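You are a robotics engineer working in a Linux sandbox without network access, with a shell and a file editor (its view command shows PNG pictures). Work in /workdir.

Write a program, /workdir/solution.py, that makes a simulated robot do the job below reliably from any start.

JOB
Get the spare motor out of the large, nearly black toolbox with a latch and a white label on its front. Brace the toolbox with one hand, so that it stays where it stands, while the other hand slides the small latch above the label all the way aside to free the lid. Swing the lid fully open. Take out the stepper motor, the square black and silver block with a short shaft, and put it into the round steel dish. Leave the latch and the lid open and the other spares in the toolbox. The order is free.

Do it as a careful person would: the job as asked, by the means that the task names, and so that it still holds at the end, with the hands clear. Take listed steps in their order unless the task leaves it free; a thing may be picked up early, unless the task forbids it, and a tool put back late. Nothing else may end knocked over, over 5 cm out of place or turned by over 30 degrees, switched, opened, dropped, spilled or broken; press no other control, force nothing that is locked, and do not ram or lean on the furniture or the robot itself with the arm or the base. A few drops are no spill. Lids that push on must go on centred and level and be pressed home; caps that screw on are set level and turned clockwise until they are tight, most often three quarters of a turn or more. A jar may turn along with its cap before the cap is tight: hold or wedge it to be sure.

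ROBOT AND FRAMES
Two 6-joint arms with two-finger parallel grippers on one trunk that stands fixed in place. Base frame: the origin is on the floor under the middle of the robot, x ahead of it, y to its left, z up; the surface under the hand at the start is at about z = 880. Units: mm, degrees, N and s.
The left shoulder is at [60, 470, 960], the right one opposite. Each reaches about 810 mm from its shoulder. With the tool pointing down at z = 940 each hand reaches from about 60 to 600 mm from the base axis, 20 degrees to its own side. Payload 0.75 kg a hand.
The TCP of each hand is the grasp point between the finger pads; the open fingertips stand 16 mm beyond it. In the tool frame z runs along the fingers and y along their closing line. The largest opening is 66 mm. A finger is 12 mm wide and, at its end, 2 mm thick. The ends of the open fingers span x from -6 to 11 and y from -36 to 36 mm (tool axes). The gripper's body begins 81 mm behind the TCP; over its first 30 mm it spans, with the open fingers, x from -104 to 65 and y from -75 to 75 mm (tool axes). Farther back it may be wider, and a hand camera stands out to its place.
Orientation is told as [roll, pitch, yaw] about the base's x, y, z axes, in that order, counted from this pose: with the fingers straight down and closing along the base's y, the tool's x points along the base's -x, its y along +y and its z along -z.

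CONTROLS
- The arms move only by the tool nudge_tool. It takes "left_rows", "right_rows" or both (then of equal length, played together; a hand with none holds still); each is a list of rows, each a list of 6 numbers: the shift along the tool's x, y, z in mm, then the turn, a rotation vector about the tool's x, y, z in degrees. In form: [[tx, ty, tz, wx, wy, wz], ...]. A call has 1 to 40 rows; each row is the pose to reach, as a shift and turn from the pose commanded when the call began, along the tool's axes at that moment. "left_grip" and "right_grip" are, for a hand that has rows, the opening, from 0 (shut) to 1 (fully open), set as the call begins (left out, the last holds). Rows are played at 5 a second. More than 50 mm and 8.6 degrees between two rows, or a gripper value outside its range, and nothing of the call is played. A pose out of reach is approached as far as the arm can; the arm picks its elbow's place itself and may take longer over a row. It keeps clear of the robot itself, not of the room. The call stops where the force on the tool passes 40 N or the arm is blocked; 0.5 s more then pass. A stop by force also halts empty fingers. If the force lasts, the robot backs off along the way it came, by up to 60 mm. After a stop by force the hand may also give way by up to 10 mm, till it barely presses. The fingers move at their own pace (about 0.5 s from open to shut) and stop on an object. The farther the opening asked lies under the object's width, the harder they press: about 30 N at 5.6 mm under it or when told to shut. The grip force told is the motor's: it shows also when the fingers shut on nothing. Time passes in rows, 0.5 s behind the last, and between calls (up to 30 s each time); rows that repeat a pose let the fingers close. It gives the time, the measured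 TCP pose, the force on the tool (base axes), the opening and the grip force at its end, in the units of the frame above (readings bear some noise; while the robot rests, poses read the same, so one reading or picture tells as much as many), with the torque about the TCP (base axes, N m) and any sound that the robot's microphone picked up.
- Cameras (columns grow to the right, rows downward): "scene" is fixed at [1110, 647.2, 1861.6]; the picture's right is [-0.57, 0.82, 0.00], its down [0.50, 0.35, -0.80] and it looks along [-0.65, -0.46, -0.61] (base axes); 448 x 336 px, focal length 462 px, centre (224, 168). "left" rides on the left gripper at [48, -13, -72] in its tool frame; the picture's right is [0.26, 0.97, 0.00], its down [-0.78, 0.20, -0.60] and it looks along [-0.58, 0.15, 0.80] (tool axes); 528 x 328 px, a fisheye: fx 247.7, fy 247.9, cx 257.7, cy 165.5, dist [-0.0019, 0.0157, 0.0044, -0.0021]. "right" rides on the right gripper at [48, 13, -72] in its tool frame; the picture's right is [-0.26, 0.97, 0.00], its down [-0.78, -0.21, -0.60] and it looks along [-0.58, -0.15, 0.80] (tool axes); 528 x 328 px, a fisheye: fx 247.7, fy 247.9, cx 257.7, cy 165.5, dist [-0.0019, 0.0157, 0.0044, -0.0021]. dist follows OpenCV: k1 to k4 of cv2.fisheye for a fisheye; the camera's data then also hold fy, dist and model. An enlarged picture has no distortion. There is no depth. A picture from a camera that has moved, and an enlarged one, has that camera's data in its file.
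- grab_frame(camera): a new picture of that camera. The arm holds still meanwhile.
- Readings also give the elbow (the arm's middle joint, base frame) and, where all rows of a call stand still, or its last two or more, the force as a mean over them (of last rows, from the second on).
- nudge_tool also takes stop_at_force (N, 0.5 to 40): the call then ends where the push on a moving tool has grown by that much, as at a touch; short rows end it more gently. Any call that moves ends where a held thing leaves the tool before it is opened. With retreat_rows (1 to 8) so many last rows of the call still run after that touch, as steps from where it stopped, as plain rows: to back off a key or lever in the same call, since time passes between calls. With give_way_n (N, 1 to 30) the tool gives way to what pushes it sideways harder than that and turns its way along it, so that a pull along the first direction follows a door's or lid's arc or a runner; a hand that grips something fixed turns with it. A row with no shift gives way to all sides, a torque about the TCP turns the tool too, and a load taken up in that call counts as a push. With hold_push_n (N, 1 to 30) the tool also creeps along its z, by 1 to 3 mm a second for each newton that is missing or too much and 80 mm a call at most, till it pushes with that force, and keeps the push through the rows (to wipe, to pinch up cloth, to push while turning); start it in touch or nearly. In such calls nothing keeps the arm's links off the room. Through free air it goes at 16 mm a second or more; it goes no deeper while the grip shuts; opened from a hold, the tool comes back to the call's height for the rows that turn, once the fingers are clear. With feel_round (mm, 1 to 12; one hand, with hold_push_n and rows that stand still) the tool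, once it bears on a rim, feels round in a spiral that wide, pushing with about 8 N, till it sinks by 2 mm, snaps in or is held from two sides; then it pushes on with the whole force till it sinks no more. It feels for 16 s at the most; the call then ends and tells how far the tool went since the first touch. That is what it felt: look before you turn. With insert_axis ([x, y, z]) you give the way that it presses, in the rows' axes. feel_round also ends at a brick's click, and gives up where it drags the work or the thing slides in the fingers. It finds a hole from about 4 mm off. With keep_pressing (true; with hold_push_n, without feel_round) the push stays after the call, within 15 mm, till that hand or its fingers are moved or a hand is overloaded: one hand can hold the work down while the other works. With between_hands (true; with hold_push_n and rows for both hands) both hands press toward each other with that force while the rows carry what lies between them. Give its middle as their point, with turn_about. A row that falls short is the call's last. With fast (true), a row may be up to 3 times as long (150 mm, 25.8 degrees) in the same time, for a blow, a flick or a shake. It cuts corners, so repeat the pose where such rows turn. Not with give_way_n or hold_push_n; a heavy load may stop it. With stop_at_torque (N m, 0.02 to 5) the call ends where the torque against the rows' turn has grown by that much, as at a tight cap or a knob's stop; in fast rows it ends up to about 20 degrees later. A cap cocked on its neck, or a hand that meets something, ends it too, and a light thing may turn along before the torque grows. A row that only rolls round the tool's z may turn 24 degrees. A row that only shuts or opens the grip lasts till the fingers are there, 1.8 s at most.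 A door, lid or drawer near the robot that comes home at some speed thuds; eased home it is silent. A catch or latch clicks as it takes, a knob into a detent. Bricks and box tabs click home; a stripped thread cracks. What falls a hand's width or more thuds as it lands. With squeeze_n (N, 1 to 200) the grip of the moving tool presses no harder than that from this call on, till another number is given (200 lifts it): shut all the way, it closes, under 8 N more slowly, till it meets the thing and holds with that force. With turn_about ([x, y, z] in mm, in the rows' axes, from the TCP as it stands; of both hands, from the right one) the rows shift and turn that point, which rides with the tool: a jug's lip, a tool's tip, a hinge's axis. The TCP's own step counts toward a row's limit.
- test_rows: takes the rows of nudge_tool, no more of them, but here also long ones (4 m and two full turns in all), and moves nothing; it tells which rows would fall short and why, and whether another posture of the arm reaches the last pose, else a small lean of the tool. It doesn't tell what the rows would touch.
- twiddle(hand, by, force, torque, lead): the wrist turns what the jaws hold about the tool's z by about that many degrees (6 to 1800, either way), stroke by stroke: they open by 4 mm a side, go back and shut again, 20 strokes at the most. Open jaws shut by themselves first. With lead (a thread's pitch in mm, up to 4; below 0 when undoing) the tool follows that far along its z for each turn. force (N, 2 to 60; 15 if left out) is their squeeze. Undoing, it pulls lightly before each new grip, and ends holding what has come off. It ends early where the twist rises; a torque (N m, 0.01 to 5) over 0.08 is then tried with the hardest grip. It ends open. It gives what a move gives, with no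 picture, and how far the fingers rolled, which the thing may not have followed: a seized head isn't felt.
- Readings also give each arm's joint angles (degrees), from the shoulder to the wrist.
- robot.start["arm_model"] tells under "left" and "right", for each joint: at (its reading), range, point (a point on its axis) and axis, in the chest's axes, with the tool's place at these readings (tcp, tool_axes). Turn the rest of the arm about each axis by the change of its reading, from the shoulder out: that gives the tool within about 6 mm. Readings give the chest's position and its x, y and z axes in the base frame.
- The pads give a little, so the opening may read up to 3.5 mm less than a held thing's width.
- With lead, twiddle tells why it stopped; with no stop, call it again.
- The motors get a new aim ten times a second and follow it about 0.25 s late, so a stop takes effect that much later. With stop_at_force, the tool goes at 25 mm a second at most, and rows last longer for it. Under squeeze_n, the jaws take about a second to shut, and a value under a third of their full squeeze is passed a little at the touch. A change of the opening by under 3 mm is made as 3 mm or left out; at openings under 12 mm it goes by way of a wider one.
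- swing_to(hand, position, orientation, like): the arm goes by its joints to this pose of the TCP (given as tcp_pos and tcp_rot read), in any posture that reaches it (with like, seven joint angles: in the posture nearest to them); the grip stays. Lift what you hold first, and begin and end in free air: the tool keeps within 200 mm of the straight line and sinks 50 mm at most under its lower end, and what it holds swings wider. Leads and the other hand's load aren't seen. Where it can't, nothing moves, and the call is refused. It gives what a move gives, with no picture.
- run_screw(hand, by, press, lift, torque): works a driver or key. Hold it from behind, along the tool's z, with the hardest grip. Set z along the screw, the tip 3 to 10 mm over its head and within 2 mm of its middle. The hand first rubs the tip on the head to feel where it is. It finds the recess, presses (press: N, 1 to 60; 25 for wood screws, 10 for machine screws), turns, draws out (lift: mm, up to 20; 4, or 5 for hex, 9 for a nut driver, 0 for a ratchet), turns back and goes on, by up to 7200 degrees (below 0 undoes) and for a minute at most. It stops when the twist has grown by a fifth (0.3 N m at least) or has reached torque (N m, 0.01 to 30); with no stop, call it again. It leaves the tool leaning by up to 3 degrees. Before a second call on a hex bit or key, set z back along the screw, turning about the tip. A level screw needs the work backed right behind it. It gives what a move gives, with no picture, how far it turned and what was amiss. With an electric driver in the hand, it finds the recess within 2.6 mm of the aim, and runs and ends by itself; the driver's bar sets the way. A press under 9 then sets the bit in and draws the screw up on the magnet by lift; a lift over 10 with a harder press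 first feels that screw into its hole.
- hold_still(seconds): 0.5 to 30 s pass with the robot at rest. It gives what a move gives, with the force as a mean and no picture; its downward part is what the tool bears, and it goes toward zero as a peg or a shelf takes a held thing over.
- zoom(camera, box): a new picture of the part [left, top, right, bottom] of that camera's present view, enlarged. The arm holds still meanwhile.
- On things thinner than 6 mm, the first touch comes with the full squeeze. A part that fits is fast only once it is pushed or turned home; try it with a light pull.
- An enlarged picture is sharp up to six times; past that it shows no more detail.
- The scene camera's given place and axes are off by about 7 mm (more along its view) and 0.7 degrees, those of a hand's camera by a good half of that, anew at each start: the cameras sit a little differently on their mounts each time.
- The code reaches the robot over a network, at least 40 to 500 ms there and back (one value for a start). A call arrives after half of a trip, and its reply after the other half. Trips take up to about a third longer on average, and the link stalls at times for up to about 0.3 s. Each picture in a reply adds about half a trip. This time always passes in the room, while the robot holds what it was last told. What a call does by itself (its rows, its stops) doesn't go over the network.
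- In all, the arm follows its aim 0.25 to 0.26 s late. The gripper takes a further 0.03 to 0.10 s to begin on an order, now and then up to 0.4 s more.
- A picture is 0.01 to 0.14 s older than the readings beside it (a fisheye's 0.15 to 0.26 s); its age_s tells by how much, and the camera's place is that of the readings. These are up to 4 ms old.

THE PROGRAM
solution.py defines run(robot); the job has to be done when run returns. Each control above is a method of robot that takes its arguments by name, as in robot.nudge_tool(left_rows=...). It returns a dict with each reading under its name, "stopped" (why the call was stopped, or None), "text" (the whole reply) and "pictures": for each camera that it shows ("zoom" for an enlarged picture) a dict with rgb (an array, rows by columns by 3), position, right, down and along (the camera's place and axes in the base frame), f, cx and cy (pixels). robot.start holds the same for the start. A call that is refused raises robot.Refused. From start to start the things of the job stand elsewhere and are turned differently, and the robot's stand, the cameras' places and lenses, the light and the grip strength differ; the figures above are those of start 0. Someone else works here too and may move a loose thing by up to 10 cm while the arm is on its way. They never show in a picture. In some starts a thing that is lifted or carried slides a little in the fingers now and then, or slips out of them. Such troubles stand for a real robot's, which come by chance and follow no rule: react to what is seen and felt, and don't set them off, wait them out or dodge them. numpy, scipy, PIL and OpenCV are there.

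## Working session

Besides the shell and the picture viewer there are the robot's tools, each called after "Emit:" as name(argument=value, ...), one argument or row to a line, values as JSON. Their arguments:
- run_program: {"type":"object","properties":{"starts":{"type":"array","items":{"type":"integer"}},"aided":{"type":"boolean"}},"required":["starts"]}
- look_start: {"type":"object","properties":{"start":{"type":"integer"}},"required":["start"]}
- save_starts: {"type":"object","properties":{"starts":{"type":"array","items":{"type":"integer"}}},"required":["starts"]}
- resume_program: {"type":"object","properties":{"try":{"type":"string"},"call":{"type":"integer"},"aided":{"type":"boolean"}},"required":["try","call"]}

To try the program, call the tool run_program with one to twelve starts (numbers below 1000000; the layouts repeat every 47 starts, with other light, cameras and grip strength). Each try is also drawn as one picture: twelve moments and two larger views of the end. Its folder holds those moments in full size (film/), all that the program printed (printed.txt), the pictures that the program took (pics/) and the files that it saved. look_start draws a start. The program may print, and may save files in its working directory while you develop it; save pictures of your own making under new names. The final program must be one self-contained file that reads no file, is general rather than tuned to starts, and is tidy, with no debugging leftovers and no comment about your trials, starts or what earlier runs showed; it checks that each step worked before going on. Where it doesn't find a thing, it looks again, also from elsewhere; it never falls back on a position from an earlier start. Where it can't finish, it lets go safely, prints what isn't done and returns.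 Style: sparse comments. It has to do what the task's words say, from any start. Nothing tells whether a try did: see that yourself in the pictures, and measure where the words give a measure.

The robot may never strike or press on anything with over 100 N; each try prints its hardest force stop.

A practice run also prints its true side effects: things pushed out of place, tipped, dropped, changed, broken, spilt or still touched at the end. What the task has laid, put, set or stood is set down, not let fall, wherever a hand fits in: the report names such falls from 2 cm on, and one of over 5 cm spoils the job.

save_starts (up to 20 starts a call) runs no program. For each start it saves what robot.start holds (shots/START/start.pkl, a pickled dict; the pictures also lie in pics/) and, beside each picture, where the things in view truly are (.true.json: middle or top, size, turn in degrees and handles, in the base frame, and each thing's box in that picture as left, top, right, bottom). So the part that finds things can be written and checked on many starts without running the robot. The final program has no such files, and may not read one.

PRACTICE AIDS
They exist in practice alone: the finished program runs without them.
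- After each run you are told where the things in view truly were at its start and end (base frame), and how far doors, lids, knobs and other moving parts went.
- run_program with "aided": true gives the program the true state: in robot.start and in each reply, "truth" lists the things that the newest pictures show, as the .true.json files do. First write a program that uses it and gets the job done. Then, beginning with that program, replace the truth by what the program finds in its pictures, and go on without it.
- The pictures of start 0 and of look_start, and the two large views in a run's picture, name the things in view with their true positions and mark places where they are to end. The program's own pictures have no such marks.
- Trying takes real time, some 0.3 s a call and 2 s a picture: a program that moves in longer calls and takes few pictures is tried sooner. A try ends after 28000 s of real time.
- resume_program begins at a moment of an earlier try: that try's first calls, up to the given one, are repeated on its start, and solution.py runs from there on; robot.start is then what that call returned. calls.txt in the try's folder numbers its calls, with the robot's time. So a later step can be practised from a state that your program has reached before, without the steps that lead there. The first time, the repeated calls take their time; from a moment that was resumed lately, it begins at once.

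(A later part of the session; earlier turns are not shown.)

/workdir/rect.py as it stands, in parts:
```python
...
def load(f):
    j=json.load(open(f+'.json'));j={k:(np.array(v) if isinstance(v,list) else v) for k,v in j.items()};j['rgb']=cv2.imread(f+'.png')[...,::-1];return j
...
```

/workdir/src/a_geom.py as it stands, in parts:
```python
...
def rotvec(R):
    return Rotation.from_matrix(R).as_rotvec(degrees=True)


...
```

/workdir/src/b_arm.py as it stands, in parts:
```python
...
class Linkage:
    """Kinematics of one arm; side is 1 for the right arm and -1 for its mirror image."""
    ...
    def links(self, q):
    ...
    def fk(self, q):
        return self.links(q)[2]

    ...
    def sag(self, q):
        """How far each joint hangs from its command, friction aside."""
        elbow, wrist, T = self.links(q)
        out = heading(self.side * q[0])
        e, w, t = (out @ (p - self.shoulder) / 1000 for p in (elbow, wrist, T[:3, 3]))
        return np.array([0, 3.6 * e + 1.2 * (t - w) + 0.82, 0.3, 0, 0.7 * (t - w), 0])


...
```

Emit:
run_program(
  starts=[0],
  aided=true,
)

```text
start 0: the program ran to its end; ended at 60 s after 71 calls; force stops 0; side effects: none; picture: runs/008_start0/film.png
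truly, at the start (base frame, mm): spares case middle [454.0, -78.0, 924.0], turned -74.0 degrees; spares case latch middle [386.0, -98.0, 965.0], slid to 0.0 (shut 0.0, open 26.0); spares case lid middle [456.0, -77.0, 977.0], turned to -0.0 degrees (shut 0.0, open 96.0); steel parts dish middle [320.0, 214.0, 901.0], turned -56.0 degrees; glass wash jar middle [540.0, 520.0, 925.0], turned -90.0 degrees; frame corner middle [551.0, 289.0, 889.0], turned -90.0 degrees; wire brush middle [540.0, 740.0, 900.0], turned -87.0 degrees
truly, at the end (base frame, mm): spares case middle [474.0, -124.0, 924.0], turned -60.0 degrees; spares case latch middle [413.0, -160.0, 965.0], slid to 0.2 (shut 0.0, open 26.0); spares case lid middle [476.0, -123.0, 977.0], turned to -0.0 degrees (shut 0.0, open 96.0); steel parts dish middle [320.0, 214.0, 901.0], turned -56.0 degrees; glass wash jar middle [540.0, 520.0, 925.0], turned -90.0 degrees; braided cable middle [784.0, -167.0, 931.0]; frame corner middle [551.0, 289.0, 889.0], turned -90.0 degrees; power bank middle [782.0, -152.0, 904.0], turned -90.0 degrees; blue test cube middle [722.0, -2.0, 890.0], turned -90.0 degrees; printer door middle [743.0, -421.0, 1053.0], turned to 57.1 degrees (shut 0.0, open 100.0); round rubber mat middle [760.0, -396.0, 882.0], turned -90.0 degrees; nozzle box lid middle [778.0, -376.0, 894.0], turned -103.0 degrees; wire brush middle [540.0, 740.0, 900.0], turned -87.0 degrees; white test cube middle [738.0, 40.0, 890.0], turned -65.0 degrees; black fan duct middle [716.0, -497.0, 902.0], turned -99.0 degrees; orange test cube middle [725.0, 85.0, 890.0], turned -40.0 degrees
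truly, parts that move: spares case latch slides from 0 (shut) to 26 (open) mm: 0 at the start, 0 to 0.2 on the way, 0.2 at the end; spares case lid turns from 0 (shut) to 96 (open) degrees: -0 at the start, -0 to -0 on the way, -0 at the end; printer door turns from 0 (shut) to 100 (open) degrees: 57.1 at the start, 57.1 to 57.1 on the way, 57.1 at the end
[388.0, -108.0, 965.0])]
fix 1.0 shift [-2.9   6.97 -2.91] turn [-0.18  0.58 -2.55] intool [1.91 0.58 1.71] change [-7.84 -0.6  -0.2 ] q [ 61.   7. 108. -52.  47.  85.]
2 [ -1.08 -72.21  88.51] F [-13.01  11.22  -0.1 ] strain [-0.53 -0.79  0.36  0.28 -0.01 -0.57] None [(' case', None, [458.0, -93.0, 924.0]), ('latch', 0.1, [392.0, -118.0, 965.0])]
fix 1.0 shift [-7.12 17.5  -2.72] turn [-0.23  0.55 -4.85] intool [3.59 0.54 3.27] change [-11.29  -1.15   0.19] q [ 60.   5. 110. -52.  44.  83.]
6 [  3.47 -72.08  88.32] F [-12.89  10.56  -1.3 ] strain [-0.42 -0.74  0.28  0.43  0.11 -0.76] None [(' case', None, [462.0, -104.0, 924.0]), ('latch', 0.1, [397.0, -133.0, 965.0])]
fix 1.0 shift [-13.57  32.32  -2.67] turn [-0.08  0.4  -7.97] intool [5.72 0.3  5.55] change [-16.03  -2.12   0.05] q [ 57.   3. 114. -52.  40.  80.]
10 [  6.44 -72.75  88.98] F [-11.39  11.07  -0.7 ] strain [-0.62 -0.76  0.64 -0.24 -0.43  0.01] None [(' case', None, [467.0, -117.0, 924.0]), ('latch', 0.1, [404.0, -149.0, 965.0])]
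fix 1.0 shift [-22.06  49.76  -2.53] turn [  0.11   0.19 -11.52] intool [8.12 0.09 8.18] change [-19.1   -3.36   0.14] q [ 53.   0. 117. -50.  36.  74.]
14 [ 10.99 -72.17  89.63] F [-10.76  11.1   -0.8 ] strain [-0.7  -0.68  0.49  0.74 -0.42 -0.74] None [(' case', None, [475.0, -131.0, 924.0]), ('latch', 0.1, [415.0, -169.0, 965.0])]
fix 1.0 shift [-35.47  70.86  -2.25] turn [  0.25   0.02 -16.27] intool [11.47 -0.04 11.54] change [-23.99  -7.07   0.27] q [ 48.  -3. 120. -47.  30.  65.]
18 [ 17.96 -70.95  89.31] F [-7.74 11.48 -1.5 ] strain [-0.32 -0.66  0.43  1.07 -0.34 -0.97] None [(' case', None, [476.0, -132.0, 924.0]), ('latch', 0.2, [416.0, -170.0, 965.0])]
fix 1.0 shift [-44.24  68.91  -2.25] turn [  0.54  -0.19 -16.27] intool [11.31 -0.28 11.71] change [-0.54 -8.97 -0.  ] q [ 41.  -5. 122. -37.  23.  47.]
22 [ 21.14 -69.3   88.7 ] F [  4.32 -10.7   -3.2 ] strain [-0.2   1.1  -0.29  0.84  0.05 -0.74] None [(' case', None, [476.0, -132.0, 924.0]), ('latch', 0.2, [416.0, -170.0, 965.0])]
fix 1.0 shift [-44.38  66.12  -2.32] turn [  0.51  -0.06 -16.31] intool [11.28 -0.13 11.79] change [ 2.65 -0.91 -0.06] q [ 39.  -3. 120. -34.  22.  44.]
26 [ 27.4  -71.29  84.51] F [-0.27 -0.23  1.6 ] strain [0.02 1.02 0.26 0.2  0.28 0.04] None [(' case', None, [476.0, -132.0, 924.0]), ('latch', 0.2, [416.0, -170.0, 965.0])]
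fix 1.0 shift [-46.    65.96  -2.31] turn [  0.45  -0.05 -16.31] intool [11.19 -0.03 11.87] change [-0.29 -1.6   0.  ] q [ 39.  -3. 121. -33.  22.  43.]
```

```bash
cd /workdir; head -48 runs/008_start0/printed.txt | cut -c1-210
```

```text
calib right [-1.78  2.41 -6.67  0.02 -0.01 -0.03] [1. 1.]
calib left [ 2.26  1.96  2.38  0.06 -0.   -0.09] [0.87 1.  ]
  settle right 0 [-2.1 -1.5  3.1] [-0.31  0.66 -0.32  0.21 -0.25 -0.53] [ 3.21  5.43 -2.14 -6.28 -1.13  6.86]
  settle right 1 [0.4 1.3 0.6] [-0.14 -0.16  0.12  0.48  0.02 -0.01] [-0.31  0.66 -0.32  0.21 -0.25 -0.53]
  settle right 2 [ 0.5 -0.2  0.8] [ 0.09  0.05  0.1  -0.07 -0.03  0.41] [-0.14 -0.16  0.12  0.48  0.02 -0.01]
fix 1.0 shift [ 0.14 -3.   -3.18] turn [-0.4   0.99 -0.12] intool [ 0.29  1.02 -0.12] change [ 2.92 -0.69 -3.18] q [ 70.   0. 106. -47.  61.  83.]
  settle right 0 [ 2.1 -1.9  0.3] [ 0.37  0.06 -0.01 -0.06 -0.01  0.31] [-0.66  1.69  0.57 -1.61 -2.01  2.01]
  settle right 1 [-0.3  0.7 -2.3] [-0.08 -0.35  0.04  0.03 -0.02 -0.  ] [ 0.37  0.06 -0.01 -0.06 -0.01  0.31]
  settle right 2 [-0.3  0.5  2.8] [-0.09  0.31  0.02  0.15  0.05 -0.09] [-0.08 -0.35  0.04  0.03 -0.02 -0.  ]
  settle right 3 [ 0.4 -0.4 -0.5] [ 0.13 -0.   -0.05 -0.13  0.12  0.26] [-0.09  0.31  0.02  0.15  0.05 -0.09]
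fix 1.0 shift [ 0.38 -3.17 -3.58] turn [-0.43  0.73 -0.35] intool [ 0.5   0.77 -0.  ] change [ 0.23  0.18 -0.4 ] q [ 68.   5. 108. -51.  54.  89.]
  settle right 0 [0.2 1.1 2.1] [-0.13  0.    0.25  0.26 -0.18 -0.23] [-1.17  1.49 -0.9  -0.24 -1.31 -0.3 ]
  settle right 1 [ 0.1 -0.1 -1.4] [ 0.04 -0.18  0.03 -0.13 -0.01  0.09] [-0.13  0.    0.25  0.26 -0.18 -0.23]
  settle right 2 [ 0.6 -0.4 -1.1] [ 0.12 -0.1  -0.06  0.    0.13  0.12] [ 0.04 -0.18  0.03 -0.13 -0.01  0.09]
  settle right 3 [ 0.7 -1.1 -0.7] [ 0.12 -0.02 -0.14  0.14  0.03  0.04] [ 0.12 -0.1  -0.06  0.    0.13  0.12]
fix 1.0 shift [ 0.47 -3.48 -2.91] turn [-0.38  0.75 -0.42] intool [0.51 0.78 0.09] change [ 0.32 -0.    0.67] q [ 66.   8. 107. -52.  51.  88.]
  settle right 0 [0.4 1.  1.3] [-0.02 -0.02  0.25  0.01 -0.03 -0.04] [-1.07 -1.48  1.99 -0.25 -1.24 -0.22]
  settle right 1 [ 0.2 -0.1  0.4] [ 0.09  0.15 -0.12 -0.01  0.28  0.14] [-0.02 -0.02  0.25  0.01 -0.03 -0.04]
fix 1.0 shift [ 0.47 -3.74 -3.24] turn [-0.27  0.67 -0.31] intool [0.36 0.7  0.08] change [ 0.25 -0.07 -0.34] q [ 64.   6. 109. -52.  50.  88.]
  settle right 0 [-1.   1.1  0.3] [-0.22  0.02 -0.08  0.3   0.09 -0.87] [ 1.34  1.79 -2.47  0.5   1.76  0.28]
  settle right 1 [ 1.4 -0.9  0.5] [ 0.2  -0.02  0.14 -0.06 -0.11  0.24] [-0.22  0.02 -0.08  0.3   0.09 -0.87]
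  settle right 2 [-0.4 -0.1 -0.7] [ 0.01 -0.02 -0.01 -0.23  0.02  0.4 ] [ 0.2  -0.02  0.14 -0.06 -0.11  0.24]
fix 1.0 shift [ 0.48 -3.28 -3.13] turn [-0.4   0.79 -0.37] intool [0.48 0.83 0.04] change [-0.44  0.14  0.12] q [ 66.   8. 106. -51.  52.  88.]
  settle right 0 [0.  0.3 0.5] [ 0.06  0.12 -0.05 -0.08  0.24  0.04] [ 1.18 -1.24  1.74 -0.75  0.4   1.91]
fix 1.0 shift [ 0.39 -3.47 -2.81] turn [-0.37  0.66 -0.4 ] intool [0.49 0.69 0.07] change [ 0.16 -0.14  0.32] q [ 67.   7. 108. -52.  52.  90.]
  settle right 0 [-0.2 -0.5 -0.7] [-0.09 -0.07 -0.1   0.27 -0.19 -0.54] [-1.14  1.21 -1.61  0.37 -0.45 -1.34]
fix 1.0 shift [ 0.68 -3.23 -2.97] turn [-0.38  0.72 -0.42] intool [0.52 0.76 0.08] change [-0.15  0.34 -0.16] q [ 65.   9. 105. -52.  51.  87.]
  settle right 0 [0.4 0.2 0.5] [-0.07 -0.15  0.23  0.17 -0.33 -0.11] [-0.05 -1.03 -1.26  1.49  1.15 -2.58]
fix 1.0 shift [ 0.2  -3.42 -2.73] turn [-0.32  0.85 -0.17] intool [ 0.28  0.88 -0.04] change [ 0.05 -0.52  0.24] q [ 65.   8. 103. -50.  53.  85.]
  settle right 0 [ 0.1  0.  -0.2] [ 0.09  0.06 -0.09 -0.09  0.25  0.01] [-0.02  1.    1.44 -1.47 -1.56  2.5 ]
fix 1.0 shift [ 0.56 -3.47 -3.36] turn [-0.38  0.68 -0.39] intool [0.5  0.71 0.05] change [ 0.15  0.33 -0.64] q [ 65.   9. 105. -52.  51.  87.]
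  settle right 0 [-0.5  0.6 -0.8] [-0.08 -0.08 -0.05  0.07  0.09  0.12] [-0.97  1.   -1.41  0.44 -0.47 -1.39]
  settle right 1 [ 1.2  0.4 -0.3] [ 0.15 -0.21  0.29 -0.2  -0.01  0.16] [-0.08 -0.08 -0.05  0.07  0.09  0.12]
  settle right 2 [0.4 0.9 2.1] [-0.08  0.07  0.13  0.37 -0.02 -0.29] [ 0.15 -0.21  0.29 -0.2  -0.01  0.16]
  settle right 3 [-0.6 -1.1  0.5] [-0.01  0.23 -0.21 -0.02 -0.07  0.1 ] [-0.08  0.07  0.13  0.37 -0.02 -0.29]
fix 1.0 shift [ 0.77 -3.54 -3.02] turn [-0.33  0.7  -0.34] intool [0.42 0.73 0.06] change [0.13 0.18 0.34] q [ 64.  10. 104. -51.  50.  86.]
-14 [-14.08 -71.35  86.36] F [-12.5    9.72  -0.8 ] strain [-0.2  -0.96  0.39 -0.11 -0.24  0.1 ] None [(' case', None, [454.0, -78.0, 924.0]), ('latch', 0.0, [386.0, -98.0, 965.0])]
fix 1.0 shift [ 0.9  -4.09 -3.02] turn [-0.33  0.64 -0.37] intool [0.45 0.68 0.08] change [ 0.56 -0.02  0.  ] q [ 63.   9. 105. -52.  49.  86.]
-10 [-11.05 -71.67  86.45] F [-14.44  11.32  -2.4 ] strain [-0.32 -0.99  0.39  0.3  -0.21 -0.12] None [(' case', None, [454.0, -78.0, 924.0]), ('latch', 0.0, [386.0, -98.0, 965.0])]
fix 1.0 shift [ 0.67 -3.58 -2.89] turn [-0.24  0.69 -0.31] intool [0.34 0.71 0.1 ] change [-0.55 -0.07  0.13] q [ 63.   9. 106. -52.  49.  86.]
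-6 [ -8.56 -72.51  86.97] F [-14.43   9.55  -1.4 ] strain [-0.42 -0.88  0.35  0.17  0.03 -0.11] None [(' case', None, [454.0, -81.0, 924.0]), ('latch', 0.0, [386.0, -101.0, 965.0])]
fix 1.0 shift [-0.16 -0.4  -2.7 ] turn [-0.22  0.7  -1.  ] intool [0.81 0.71 0.61] change [-3.28  0.08  0.19] q [ 62.   8. 106. -52.  48.  86.]
-2 [ -4.24 -72.37  87.91] F [-14.55   9.48  -1.  ] strain [-0.38 -0.78  0.41 -0.27 -0.05 -0.05] None [(' case', None, [456.0, -86.0, 924.0]), ('latch', 0.0, [388.0, -108.0, 965.0])]
fix 1.0 shift [-2.9   6.97 -2.91] turn [-0.18  0.58 -2.55] intool [1.91 0.58 1.71] change [-7.84 -0.6  -0.2 ] q [ 61.   7. 108. -52.  47.  85.]
2 [ -1.08 -72.21  88.51] F [-13.01  11.22  -0.1 ] strain [-0.53 -0.79  0.36  0.28 -0.01 -0.57] None [(' case', None, [458.0, -93.0, 924.0]), ('latch', 0.1, [392.0, -118.0, 965.0])]
fix 1.0 shift [-7.12 17.5  -2.72] turn [-0.23  0.55 -4.85] intool [3.59 0.54 3.27] change [-11.29  -1.15   0.19] q [ 60.   5. 110. -52.  44.  83.]
6 [  3.47 -72.08  88.32] F [-12.89  10.56  -1.3 ] strain [-0.42 -0.74  0.28  0.43  0.11 -0.76] None [(' case', None, [462.0, -104.0, 924.0]), ('latch', 0.1, [397.0, -133.0, 965.0])]
fix 1.0 shift [-13.57  32.32  -2.67] turn [-0.08  0.4  -7.97] intool [5.72 0.3  5.55] change [-16.03  -2.12   0.05] q [ 57.   3. 114. -52.  40.  80.]
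```

```bash
cd /workdir; cat src/a_geom.py src/b_arm.py > /tmp/m.py; python3 - <<'E'
import sys;sys.path.insert(0,'/tmp')
from m import *
import pickle,glob
np.set_printoptions(suppress=True,precision=3,linewidth=160)
def jac(A,q):
    T=A.fk(q);J=[]
    for i in range(6):
        T2=A.fk(q+0.01*np.eye(6)[i]);J.append(np.r_[(T2-T)[:3,3]/1000,np.radians(rotvec(T2[:3,:3]@T[:3,:3].T))]/np.radians(0.01))
    return np.array(J).T
for f in sorted(glob.glob('runs/007*/log4.pkl')):
  for side,h in((1,'right'),(-1,'left')):
    A=Linkage(side);S=[];Tq=[]
    for hh,qc,q,dq,F,M in pickle.load(open(f,'rb')):
        if hh==h and q[2]>45: S.append(qc-q+A.sag(q));Tq.append(-jac(A,q).T@np.r_[F,M])
    S=np.array(S);Tq=np.array(Tq)
    print(h,len(S),'Nm/deg',(S*Tq).sum(0)/(S*S).sum(0),'corr',np.array([np.corrcoef(S[:,i],Tq[:,i])[0,1] for i in range(6)]).round(2),'|tau|',np.abs(Tq).mean(0).round(2))
E
```

```text
right 21 Nm/deg [ 1.321 -0.264  8.62   0.048 -0.771  0.05 ] corr [ 0.37 -0.15  0.96  0.03 -0.07  0.29] |tau| [0.69 1.29 4.73 0.28 2.68 0.06]
left 21 Nm/deg [ 0.014 -0.493  8.604  0.553 -0.059  0.122] corr [ 0.01 -0.32  0.9   0.4  -0.01  0.58] |tau| [0.58 1.39 4.62 0.28 3.2  0.05]
right 18 Nm/deg [ 1.269  1.04   6.52  -0.053  5.077  0.12 ] corr [ 0.36  0.35  0.84 -0.07  0.5   0.5 ] |tau| [0.56 2.28 4.29 0.33 2.19 0.05]
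left 18 Nm/deg [ 1.321 -1.049  8.855  0.238 -4.389 -0.04 ] corr [ 0.21 -0.71  0.89  0.09 -0.53 -0.25] |tau| [1.   1.33 5.35 0.26 3.49 0.04]
right 21 Nm/deg [ 1.781  0.254  7.533 -0.105 -0.151  0.011] corr [ 0.36  0.19  0.94 -0.1  -0.08  0.06] |tau| [0.7  1.63 4.75 0.28 2.42 0.05]
left 21 Nm/deg [-0.733  1.526  6.502 -0.105  1.893  0.082] corr [-0.27  0.69  0.89 -0.11  0.3   0.33] |tau| [0.4  1.93 2.93 0.33 1.42 0.06]
right 21 Nm/deg [-0.655  1.334  7.229  0.518  1.423  0.08 ] corr [-0.11  0.69  0.93  0.56  0.24  0.44] |tau| [0.52 1.6  3.39 0.29 1.7  0.06]
left 15 Nm/deg [ 2.814  1.454  6.371 -0.125 -5.315  0.027] corr [ 0.7   0.52  0.82 -0.19 -0.56  0.07] |tau| [0.63 2.48 3.95 0.23 1.73 0.05]
right 21 Nm/deg [-1.094  0.391  9.175  0.073  5.629 -0.071] corr [-0.21  0.28  0.9   0.04  0.74 -0.39] |tau| [0.88 1.7  4.58 0.39 2.81 0.05]
left 21 Nm/deg [ 1.745  0.403  7.352 -0.238  4.305  0.04 ] corr [ 0.39  0.27  0.86 -0.2   0.51  0.22] |tau| [0.7  1.41 3.71 0.28 2.42 0.06]
right 21 Nm/deg [2.092 1.197 6.522 0.572 4.424 0.058] corr [0.36 0.5  0.79 0.49 0.44 0.41] |tau| [0.61 1.74 3.66 0.22 2.24 0.04]
left 21 Nm/deg [-0.711  0.127  7.169  0.049 -1.219  0.008] corr [-0.22  0.05  0.82  0.1  -0.1   0.01] |tau| [0.49 1.88 4.59 0.25 2.91 0.04]
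```

```bash
cd /workdir; python3 - <<'E'
import sys;sys.path.insert(0,'/tmp')
from m import *
import pickle,glob
np.set_printoptions(suppress=True,precision=3,linewidth=160)
def jac(A,q):
    _,w,T=A.links(q);J=[]
    for i in range(6):
        _,w2,T2=A.links(q+0.01*np.eye(6)[i]);J.append(np.r_[(w2-w)/1000,np.radians(rotvec(T2[:3,:3]@T[:3,:3].T))]/np.radians(0.01))
    return np.array(J).T
for f in sorted(glob.glob('runs/007*/log4.pkl')):
  for side,h in((1,'right'),(-1,'left')):
    A=Linkage(side);S=[];Tq=[]
    for hh,qc,q,dq,F,M in pickle.load(open(f,'rb')):
        if hh==h and q[2]>45: J=jac(A,q);S.append(qc-q+A.sag(q));Tq.append(-np.r_[J[:3,:3].T@F,J[3:,3:].T@M])
    S=np.array(S);Tq=np.array(Tq)
    print(h,len(S),'Nm/deg',(S*Tq).sum(0)/(S*S).sum(0),'corr',np.array([np.corrcoef(S[:,i],Tq[:,i])[0,1] for i in range(6)]).round(2),'|tau|',np.abs(Tq).mean(0).round(2))
E
```

```text
right 21 Nm/deg [1.012 2.361 3.689 0.1   0.883 0.05 ] corr [0.59 0.99 0.94 0.34 0.81 0.29] |tau| [0.3  2.32 2.08 0.1  0.35 0.06]
left 21 Nm/deg [1.157 2.187 2.651 0.219 0.858 0.122] corr [0.6  0.98 0.87 0.55 0.8  0.58] |tau| [0.29 2.51 1.49 0.1  0.38 0.05]
right 18 Nm/deg [0.926 2.804 3.581 0.188 0.873 0.12 ] corr [0.58 0.99 0.94 0.57 0.79 0.5 ] |tau| [0.3  2.43 2.12 0.11 0.29 0.05]
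left 18 Nm/deg [ 1.031  2.14   3.28   0.167  0.828 -0.04 ] corr [ 0.51  0.97  0.88  0.59  0.79 -0.25] |tau| [0.32 2.25 2.   0.08 0.42 0.04]
right 21 Nm/deg [1.387 2.305 3.7   0.124 0.906 0.011] corr [0.69 0.98 0.95 0.44 0.89 0.06] |tau| [0.32 2.35 2.33 0.09 0.4  0.05]
left 21 Nm/deg [1.092 2.426 3.299 0.164 0.787 0.082] corr [0.61 0.99 0.94 0.52 0.79 0.33] |tau| [0.28 2.62 1.48 0.09 0.3  0.06]
right 21 Nm/deg [0.457 2.422 3.731 0.062 0.795 0.08 ] corr [0.25 0.98 0.94 0.28 0.89 0.44] |tau| [0.23 2.41 1.76 0.08 0.31 0.06]
left 15 Nm/deg [1.559 2.383 3.685 0.2   0.85  0.027] corr [0.69 0.99 0.88 0.73 0.6  0.07] |tau| [0.35 2.25 2.2  0.09 0.33 0.05]
right 21 Nm/deg [ 1.451  2.378  3.871  0.177  0.808 -0.071] corr [ 0.71  0.98  0.94  0.7   0.91 -0.39] |tau| [0.31 2.46 1.83 0.07 0.36 0.05]
left 21 Nm/deg [0.878 2.537 2.812 0.257 0.663 0.04 ] corr [0.68 0.98 0.82 0.68 0.69 0.22] |tau| [0.23 2.73 1.47 0.11 0.32 0.06]
right 21 Nm/deg [1.213 2.804 2.98  0.276 1.007 0.058] corr [0.53 0.98 0.88 0.54 0.86 0.41] |tau| [0.28 2.84 1.48 0.11 0.31 0.04]
left 21 Nm/deg [1.376 2.386 2.759 0.254 0.911 0.008] corr [0.68 0.97 0.85 0.81 0.79 0.01] |tau| [0.31 2.7  1.72 0.1  0.41 0.04]
```

```bash
cd /workdir && ls && ls runs src && cat src/a_geom.py src/b_arm.py
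```

```text
ba.py
ex1.py
ex2.py
ex3.py
ex4.py
fing.py
lib0.py
mont.py
mp.py
pics
rect.py
runs
shots
solution.py
src
start0
summ.py
truthlib.py
v
runs:
004_start47
005_start0
006_start1
007_start2
007_start3
007_start4
007_start5
007_start6
007_start7
008_start0

src:
a_geom.py
b_arm.py
c_view.py
d_hand.py
x1.py
x2.py
"""Open the toolbox and put its stepper motor into the steel dish. Units: mm, degrees, N."""
import itertools
import math

import cv2
import numpy as np
from scipy.optimize import least_squares
from scipy.spatial.transform import Rotation

TABLE = 880.0
X, Y, Z = np.eye(3)


class Failed(Exception):
    pass


# ---------------------------------------------------------------- geometry

def unit(v):
    v = np.asarray(v, float)
    return v / np.linalg.norm(v, axis=-1, keepdims=True)


def turn(rotvec):
    return cv2.Rodrigues(np.radians(np.asarray(rotvec, float)))[0]


def rotvec(R):
    return Rotation.from_matrix(R).as_rotvec(degrees=True)


def pose(R=np.eye(3), p=(0, 0, 0)):
    T = np.eye(4)
    T[:3, :3], T[:3, 3] = R, p
    return T


def flat_pose(x, y, yaw, z=TABLE):
    return pose(turn(yaw * Z), (x, y, z))


def yaw_of(T):
    return math.degrees(math.atan2(T[1, 0], T[0, 0]))


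def wrap(angle, period=360):
    return (angle + period / 2) % period - period / 2


def inv(T):
    return pose(T[:3, :3].T, -T[:3, :3].T @ T[:3, 3])


def apply(T, points):
    return np.asarray(points, float) @ T[:3, :3].T + T[:3, 3]


def shifted(T, shift):
    return pose(T[:3, :3], T[:3, 3] + shift)


def blend(A, B, t):
    R = turn(t * rotvec(B[:3, :3] @ A[:3, :3].T)) @ A[:3, :3]
    return pose(R, (1 - t) * A[:3, 3] + t * B[:3, 3])


def gap(A, B):
    return np.linalg.norm(A[:3, 3] - B[:3, 3]), np.linalg.norm(rotvec(A[:3, :3].T @ B[:3, :3]))


def heading(azimuth):
    return np.array([math.cos(math.radians(azimuth)), math.sin(math.radians(azimuth)), 0.0])


def aimed(azimuth, dip, roll=0.0):
    """Tool axes for fingers that point along an azimuth, dipped below level; at roll 0 they close level."""
    return turn(azimuth * Z) @ turn((90 + dip) * Y) @ turn(roll * Z)


def placed(R, tool_point, at):
    return pose(R, np.asarray(at, float) - R @ tool_point)


# ---------------------------------------------------------------- arms

UPPER_ARM, UPPER_BEND, FOREARM, HAND = math.hypot(60, 300), math.atan2(60, 300), 300.0, 200.0
JOINT_LOW = np.array([-175, -104, 2, -175, -105, -175.0])
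JOINT_HIGH = np.array([175, 70, 178, 175, 126, 175.0])
TOOL_DOWN = np.diag([-1.0, 1.0, -1.0])
OPEN = 66.0


def rot_z(a):
    c, s = math.cos(a), math.sin(a)
    return np.array([[c, -s, 0], [s, c, 0], [0, 0, 1]])


def rot_y(a):
    c, s = math.cos(a), math.sin(a)
    return np.array([[c, 0, s], [0, 1, 0], [-s, 0, c]])


class Linkage:
    """Kinematics of one arm; side is 1 for the right arm and -1 for its mirror image."""

    def __init__(self, side):
        self.side = side
        self.shoulder = np.array([60.0, -470.0 * side, 960.0])

    def links(self, q):
        q = np.radians(q)
        waist = rot_z(self.side * q[0])
        elbow = self.shoulder + UPPER_ARM * (waist @ rot_y(q[1] + UPPER_BEND))[:, 2]
        fore = waist @ rot_y(q[1] + q[2])
        wrist = elbow + FOREARM * fore[:, 2]
        R = fore @ rot_z(self.side * q[3]) @ rot_y(q[4]) @ rot_z(self.side * q[5])
        return elbow, wrist, pose(R, wrist + HAND * R[:, 2])

    def fk(self, q):
        return self.links(q)[2]

    def ik(self, T, near=None):
        """Joint angles for a tool pose, elbow up, or None where it is too far."""
        w = T[:3, 3] - HAND * T[:3, 2] - self.shoulder
        c = (w @ w - UPPER_ARM ** 2 - FOREARM ** 2) / (2 * UPPER_ARM * FOREARM)
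        if abs(c) > 1:
            return None
        waist, bend = math.atan2(w[1], w[0]), math.acos(c)
        lean = math.atan2(math.hypot(w[0], w[1]), w[2]) - math.atan2(FOREARM * math.sin(bend), UPPER_ARM + FOREARM * c)
        M = (rot_z(waist) @ rot_y(lean + bend)).T @ T[:3, :3]
        pitch = math.acos(max(-1, min(1, M[2, 2])))
        both = [np.degrees([self.side * waist, lean - UPPER_BEND, bend + UPPER_BEND,
                            self.side * math.atan2(k * M[1, 2], k * M[0, 2]), k * pitch,
                            self.side * math.atan2(k * M[2, 1], -k * M[2, 0])]) for k in (1, -1)]
        return both[0] if near is None else min(both, key=lambda q: np.abs(wrap(q - near)[3:5]).sum())

    def sag(self, q):
        """How far each joint hangs from its command, friction aside."""
        elbow, wrist, T = self.links(q)
        out = heading(self.side * q[0])
        e, w, t = (out @ (p - self.shoulder) / 1000 for p in (elbow, wrist, T[:3, 3]))
        return np.array([0, 3.6 * e + 1.2 * (t - w) + 0.82, 0.3, 0, 0.7 * (t - w), 0])


class Arm(Linkage):
    """One arm, steered in true coordinates, with its sag and joint friction allowed for."""

    def __init__(self, robot, name):
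        super().__init__(1 if name == "right" else -1)
        self.robot, self.name = robot, name
        self.friction = np.array([0.16, 1.05, 0.46, 0.18, 0.27, 0.18])
        self.bias = np.zeros(6)
        self.error_shift, self.error_turn = np.zeros(3), np.eye(3)
        self.read(robot.start)
        self.aim = self.reading
        self.opening = OPEN
        picture = robot.start["pictures"][name]
        self.camera = inv(self.reading) @ camera_pose(picture)

    def read(self, reply):
        R = Rotation.from_euler("xyz", reply[self.name + "_tcp_rot"], degrees=True).as_matrix() @ TOOL_DOWN
        self.reading = pose(R, reply[self.name + "_tcp_pos"])
        self.joints = np.delete(np.array(reply[self.name + "_joint angles"], float), 2)
        q = self.ik(self.reading, self.joints)
        self.q = self.joints if q is None or np.abs(q - self.joints).max() > 3 else q
        self.width = reply[self.name + "_width"]
        self.force = np.array(reply[self.name + "_ft_force"], float)
        self.reply = reply

    @property
    def tool(self):
        return pose(self.error_turn @ self.reading[:3, :3], self.reading[:3, 3] + self.error_shift)

    def locate(self, tool):
        """Take the tool's true pose from a picture."""
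        self.error_shift = tool[:3, 3] - self.reading[:3, 3]
        self.error_turn = tool[:3, :3] @ self.reading[:3, :3].T

    def as_read(self, T):
        return pose(self.error_turn.T @ T[:3, :3], T[:3, 3] - self.error_shift)

    def strain(self):
        """Command minus position of each joint, without the sag."""
        aim = self.ik(self.aim, self.q)
        return np.zeros(6) if aim is None else wrap(aim - self.q) + self.sag(self.q) - self.bias

    def play(self, aims, **options):
        """Send commanded poses as rows. Returns why the arm stopped, or None."""
        for first in range(0, len(aims), 40):
            part = aims[first:first + 40]
            steps = [inv(self.aim) @ T for T in part]
            rows = [[float(v) for v in (*S[:3, 3], *rotvec(S[:3, :3]))] for S in steps]
            reply = self.robot.nudge_tool(**{self.name + "_rows": rows, self.name + "_grip": self.opening / OPEN}, **options)
            self.read(reply)
            self.aim = part[-1]
            if reply["stopped"]:
                self.aim = self.reading
                return reply["stopped"]
        return None

    def drive(self, path, **options):
        """Follow joint positions, one a row, leading each joint by its friction."""
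        lead = np.clip(self.strain() / self.friction, -1, 1)
        aims, last, before = [], self.aim, self.q
        for q in path:
            lead = np.clip(lead + 2 * (q - before) / 0.12, -1, 1)
            before = q
            T = self.fk(q - self.sag(q) + lead * self.friction + self.bias)
            far, angle = gap(last, T)
            n = int(max(far / 48, angle / 8.2)) + 1
            aims += [blend(last, T, (k + 1) / n) for k in range(n)]
            last = T
        return self.play(aims, **options)

    def line(self, targets, pace=20.0):
        """Joint positions along straight lines through true poses; pace is mm a row."""
        path, last, q = [], self.reading, self.q
        for target in targets:
            target = self.as_read(target)
            far, angle = gap(last, target)
            n = int(max(far / pace, angle / min(6.0, pace / 2))) + 1
            for k in range(n):
                q = self.ik(blend(last, target, (k + 1) / n), q)
                if q is None or (q < JOINT_LOW).any() or (q > JOINT_HIGH).any():
                    raise Failed(f"the {self.name} hand cannot reach")
                path.append(q)
            last = target
        return path

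    def move(self, *targets, pace=20.0, **options):
        return self.drive(self.line(targets, pace), **options)

    def settle(self, target, within=1.0, pace=20.0):
        """Move through free air, and correct until the reading is on the target."""
        for attempt in range(4):
            before, path = self.q, self.line([target], pace)
            stopped = self.drive(path)
            if stopped:
                raise Failed(f"the {self.name} hand was stopped: {stopped}")
            miss = path[-1] - self.q
            way = path[-1] - (path[-2] if len(path) > 1 else before)
            self.bias = np.clip(self.bias + np.where(np.abs(way) > 0.05, miss, 0), -0.5, 0.5)
            if DEBUG: print('  settle', self.name, attempt, (self.tool - target)[:3, 3].round(1), miss.round(2), way.round(2))
            if gap(self.tool, target)[0] < within:
                break

    def grip(self, opening, rows=3, **options):
        self.opening = opening
        return self.play([self.aim] * rows, **options)
```

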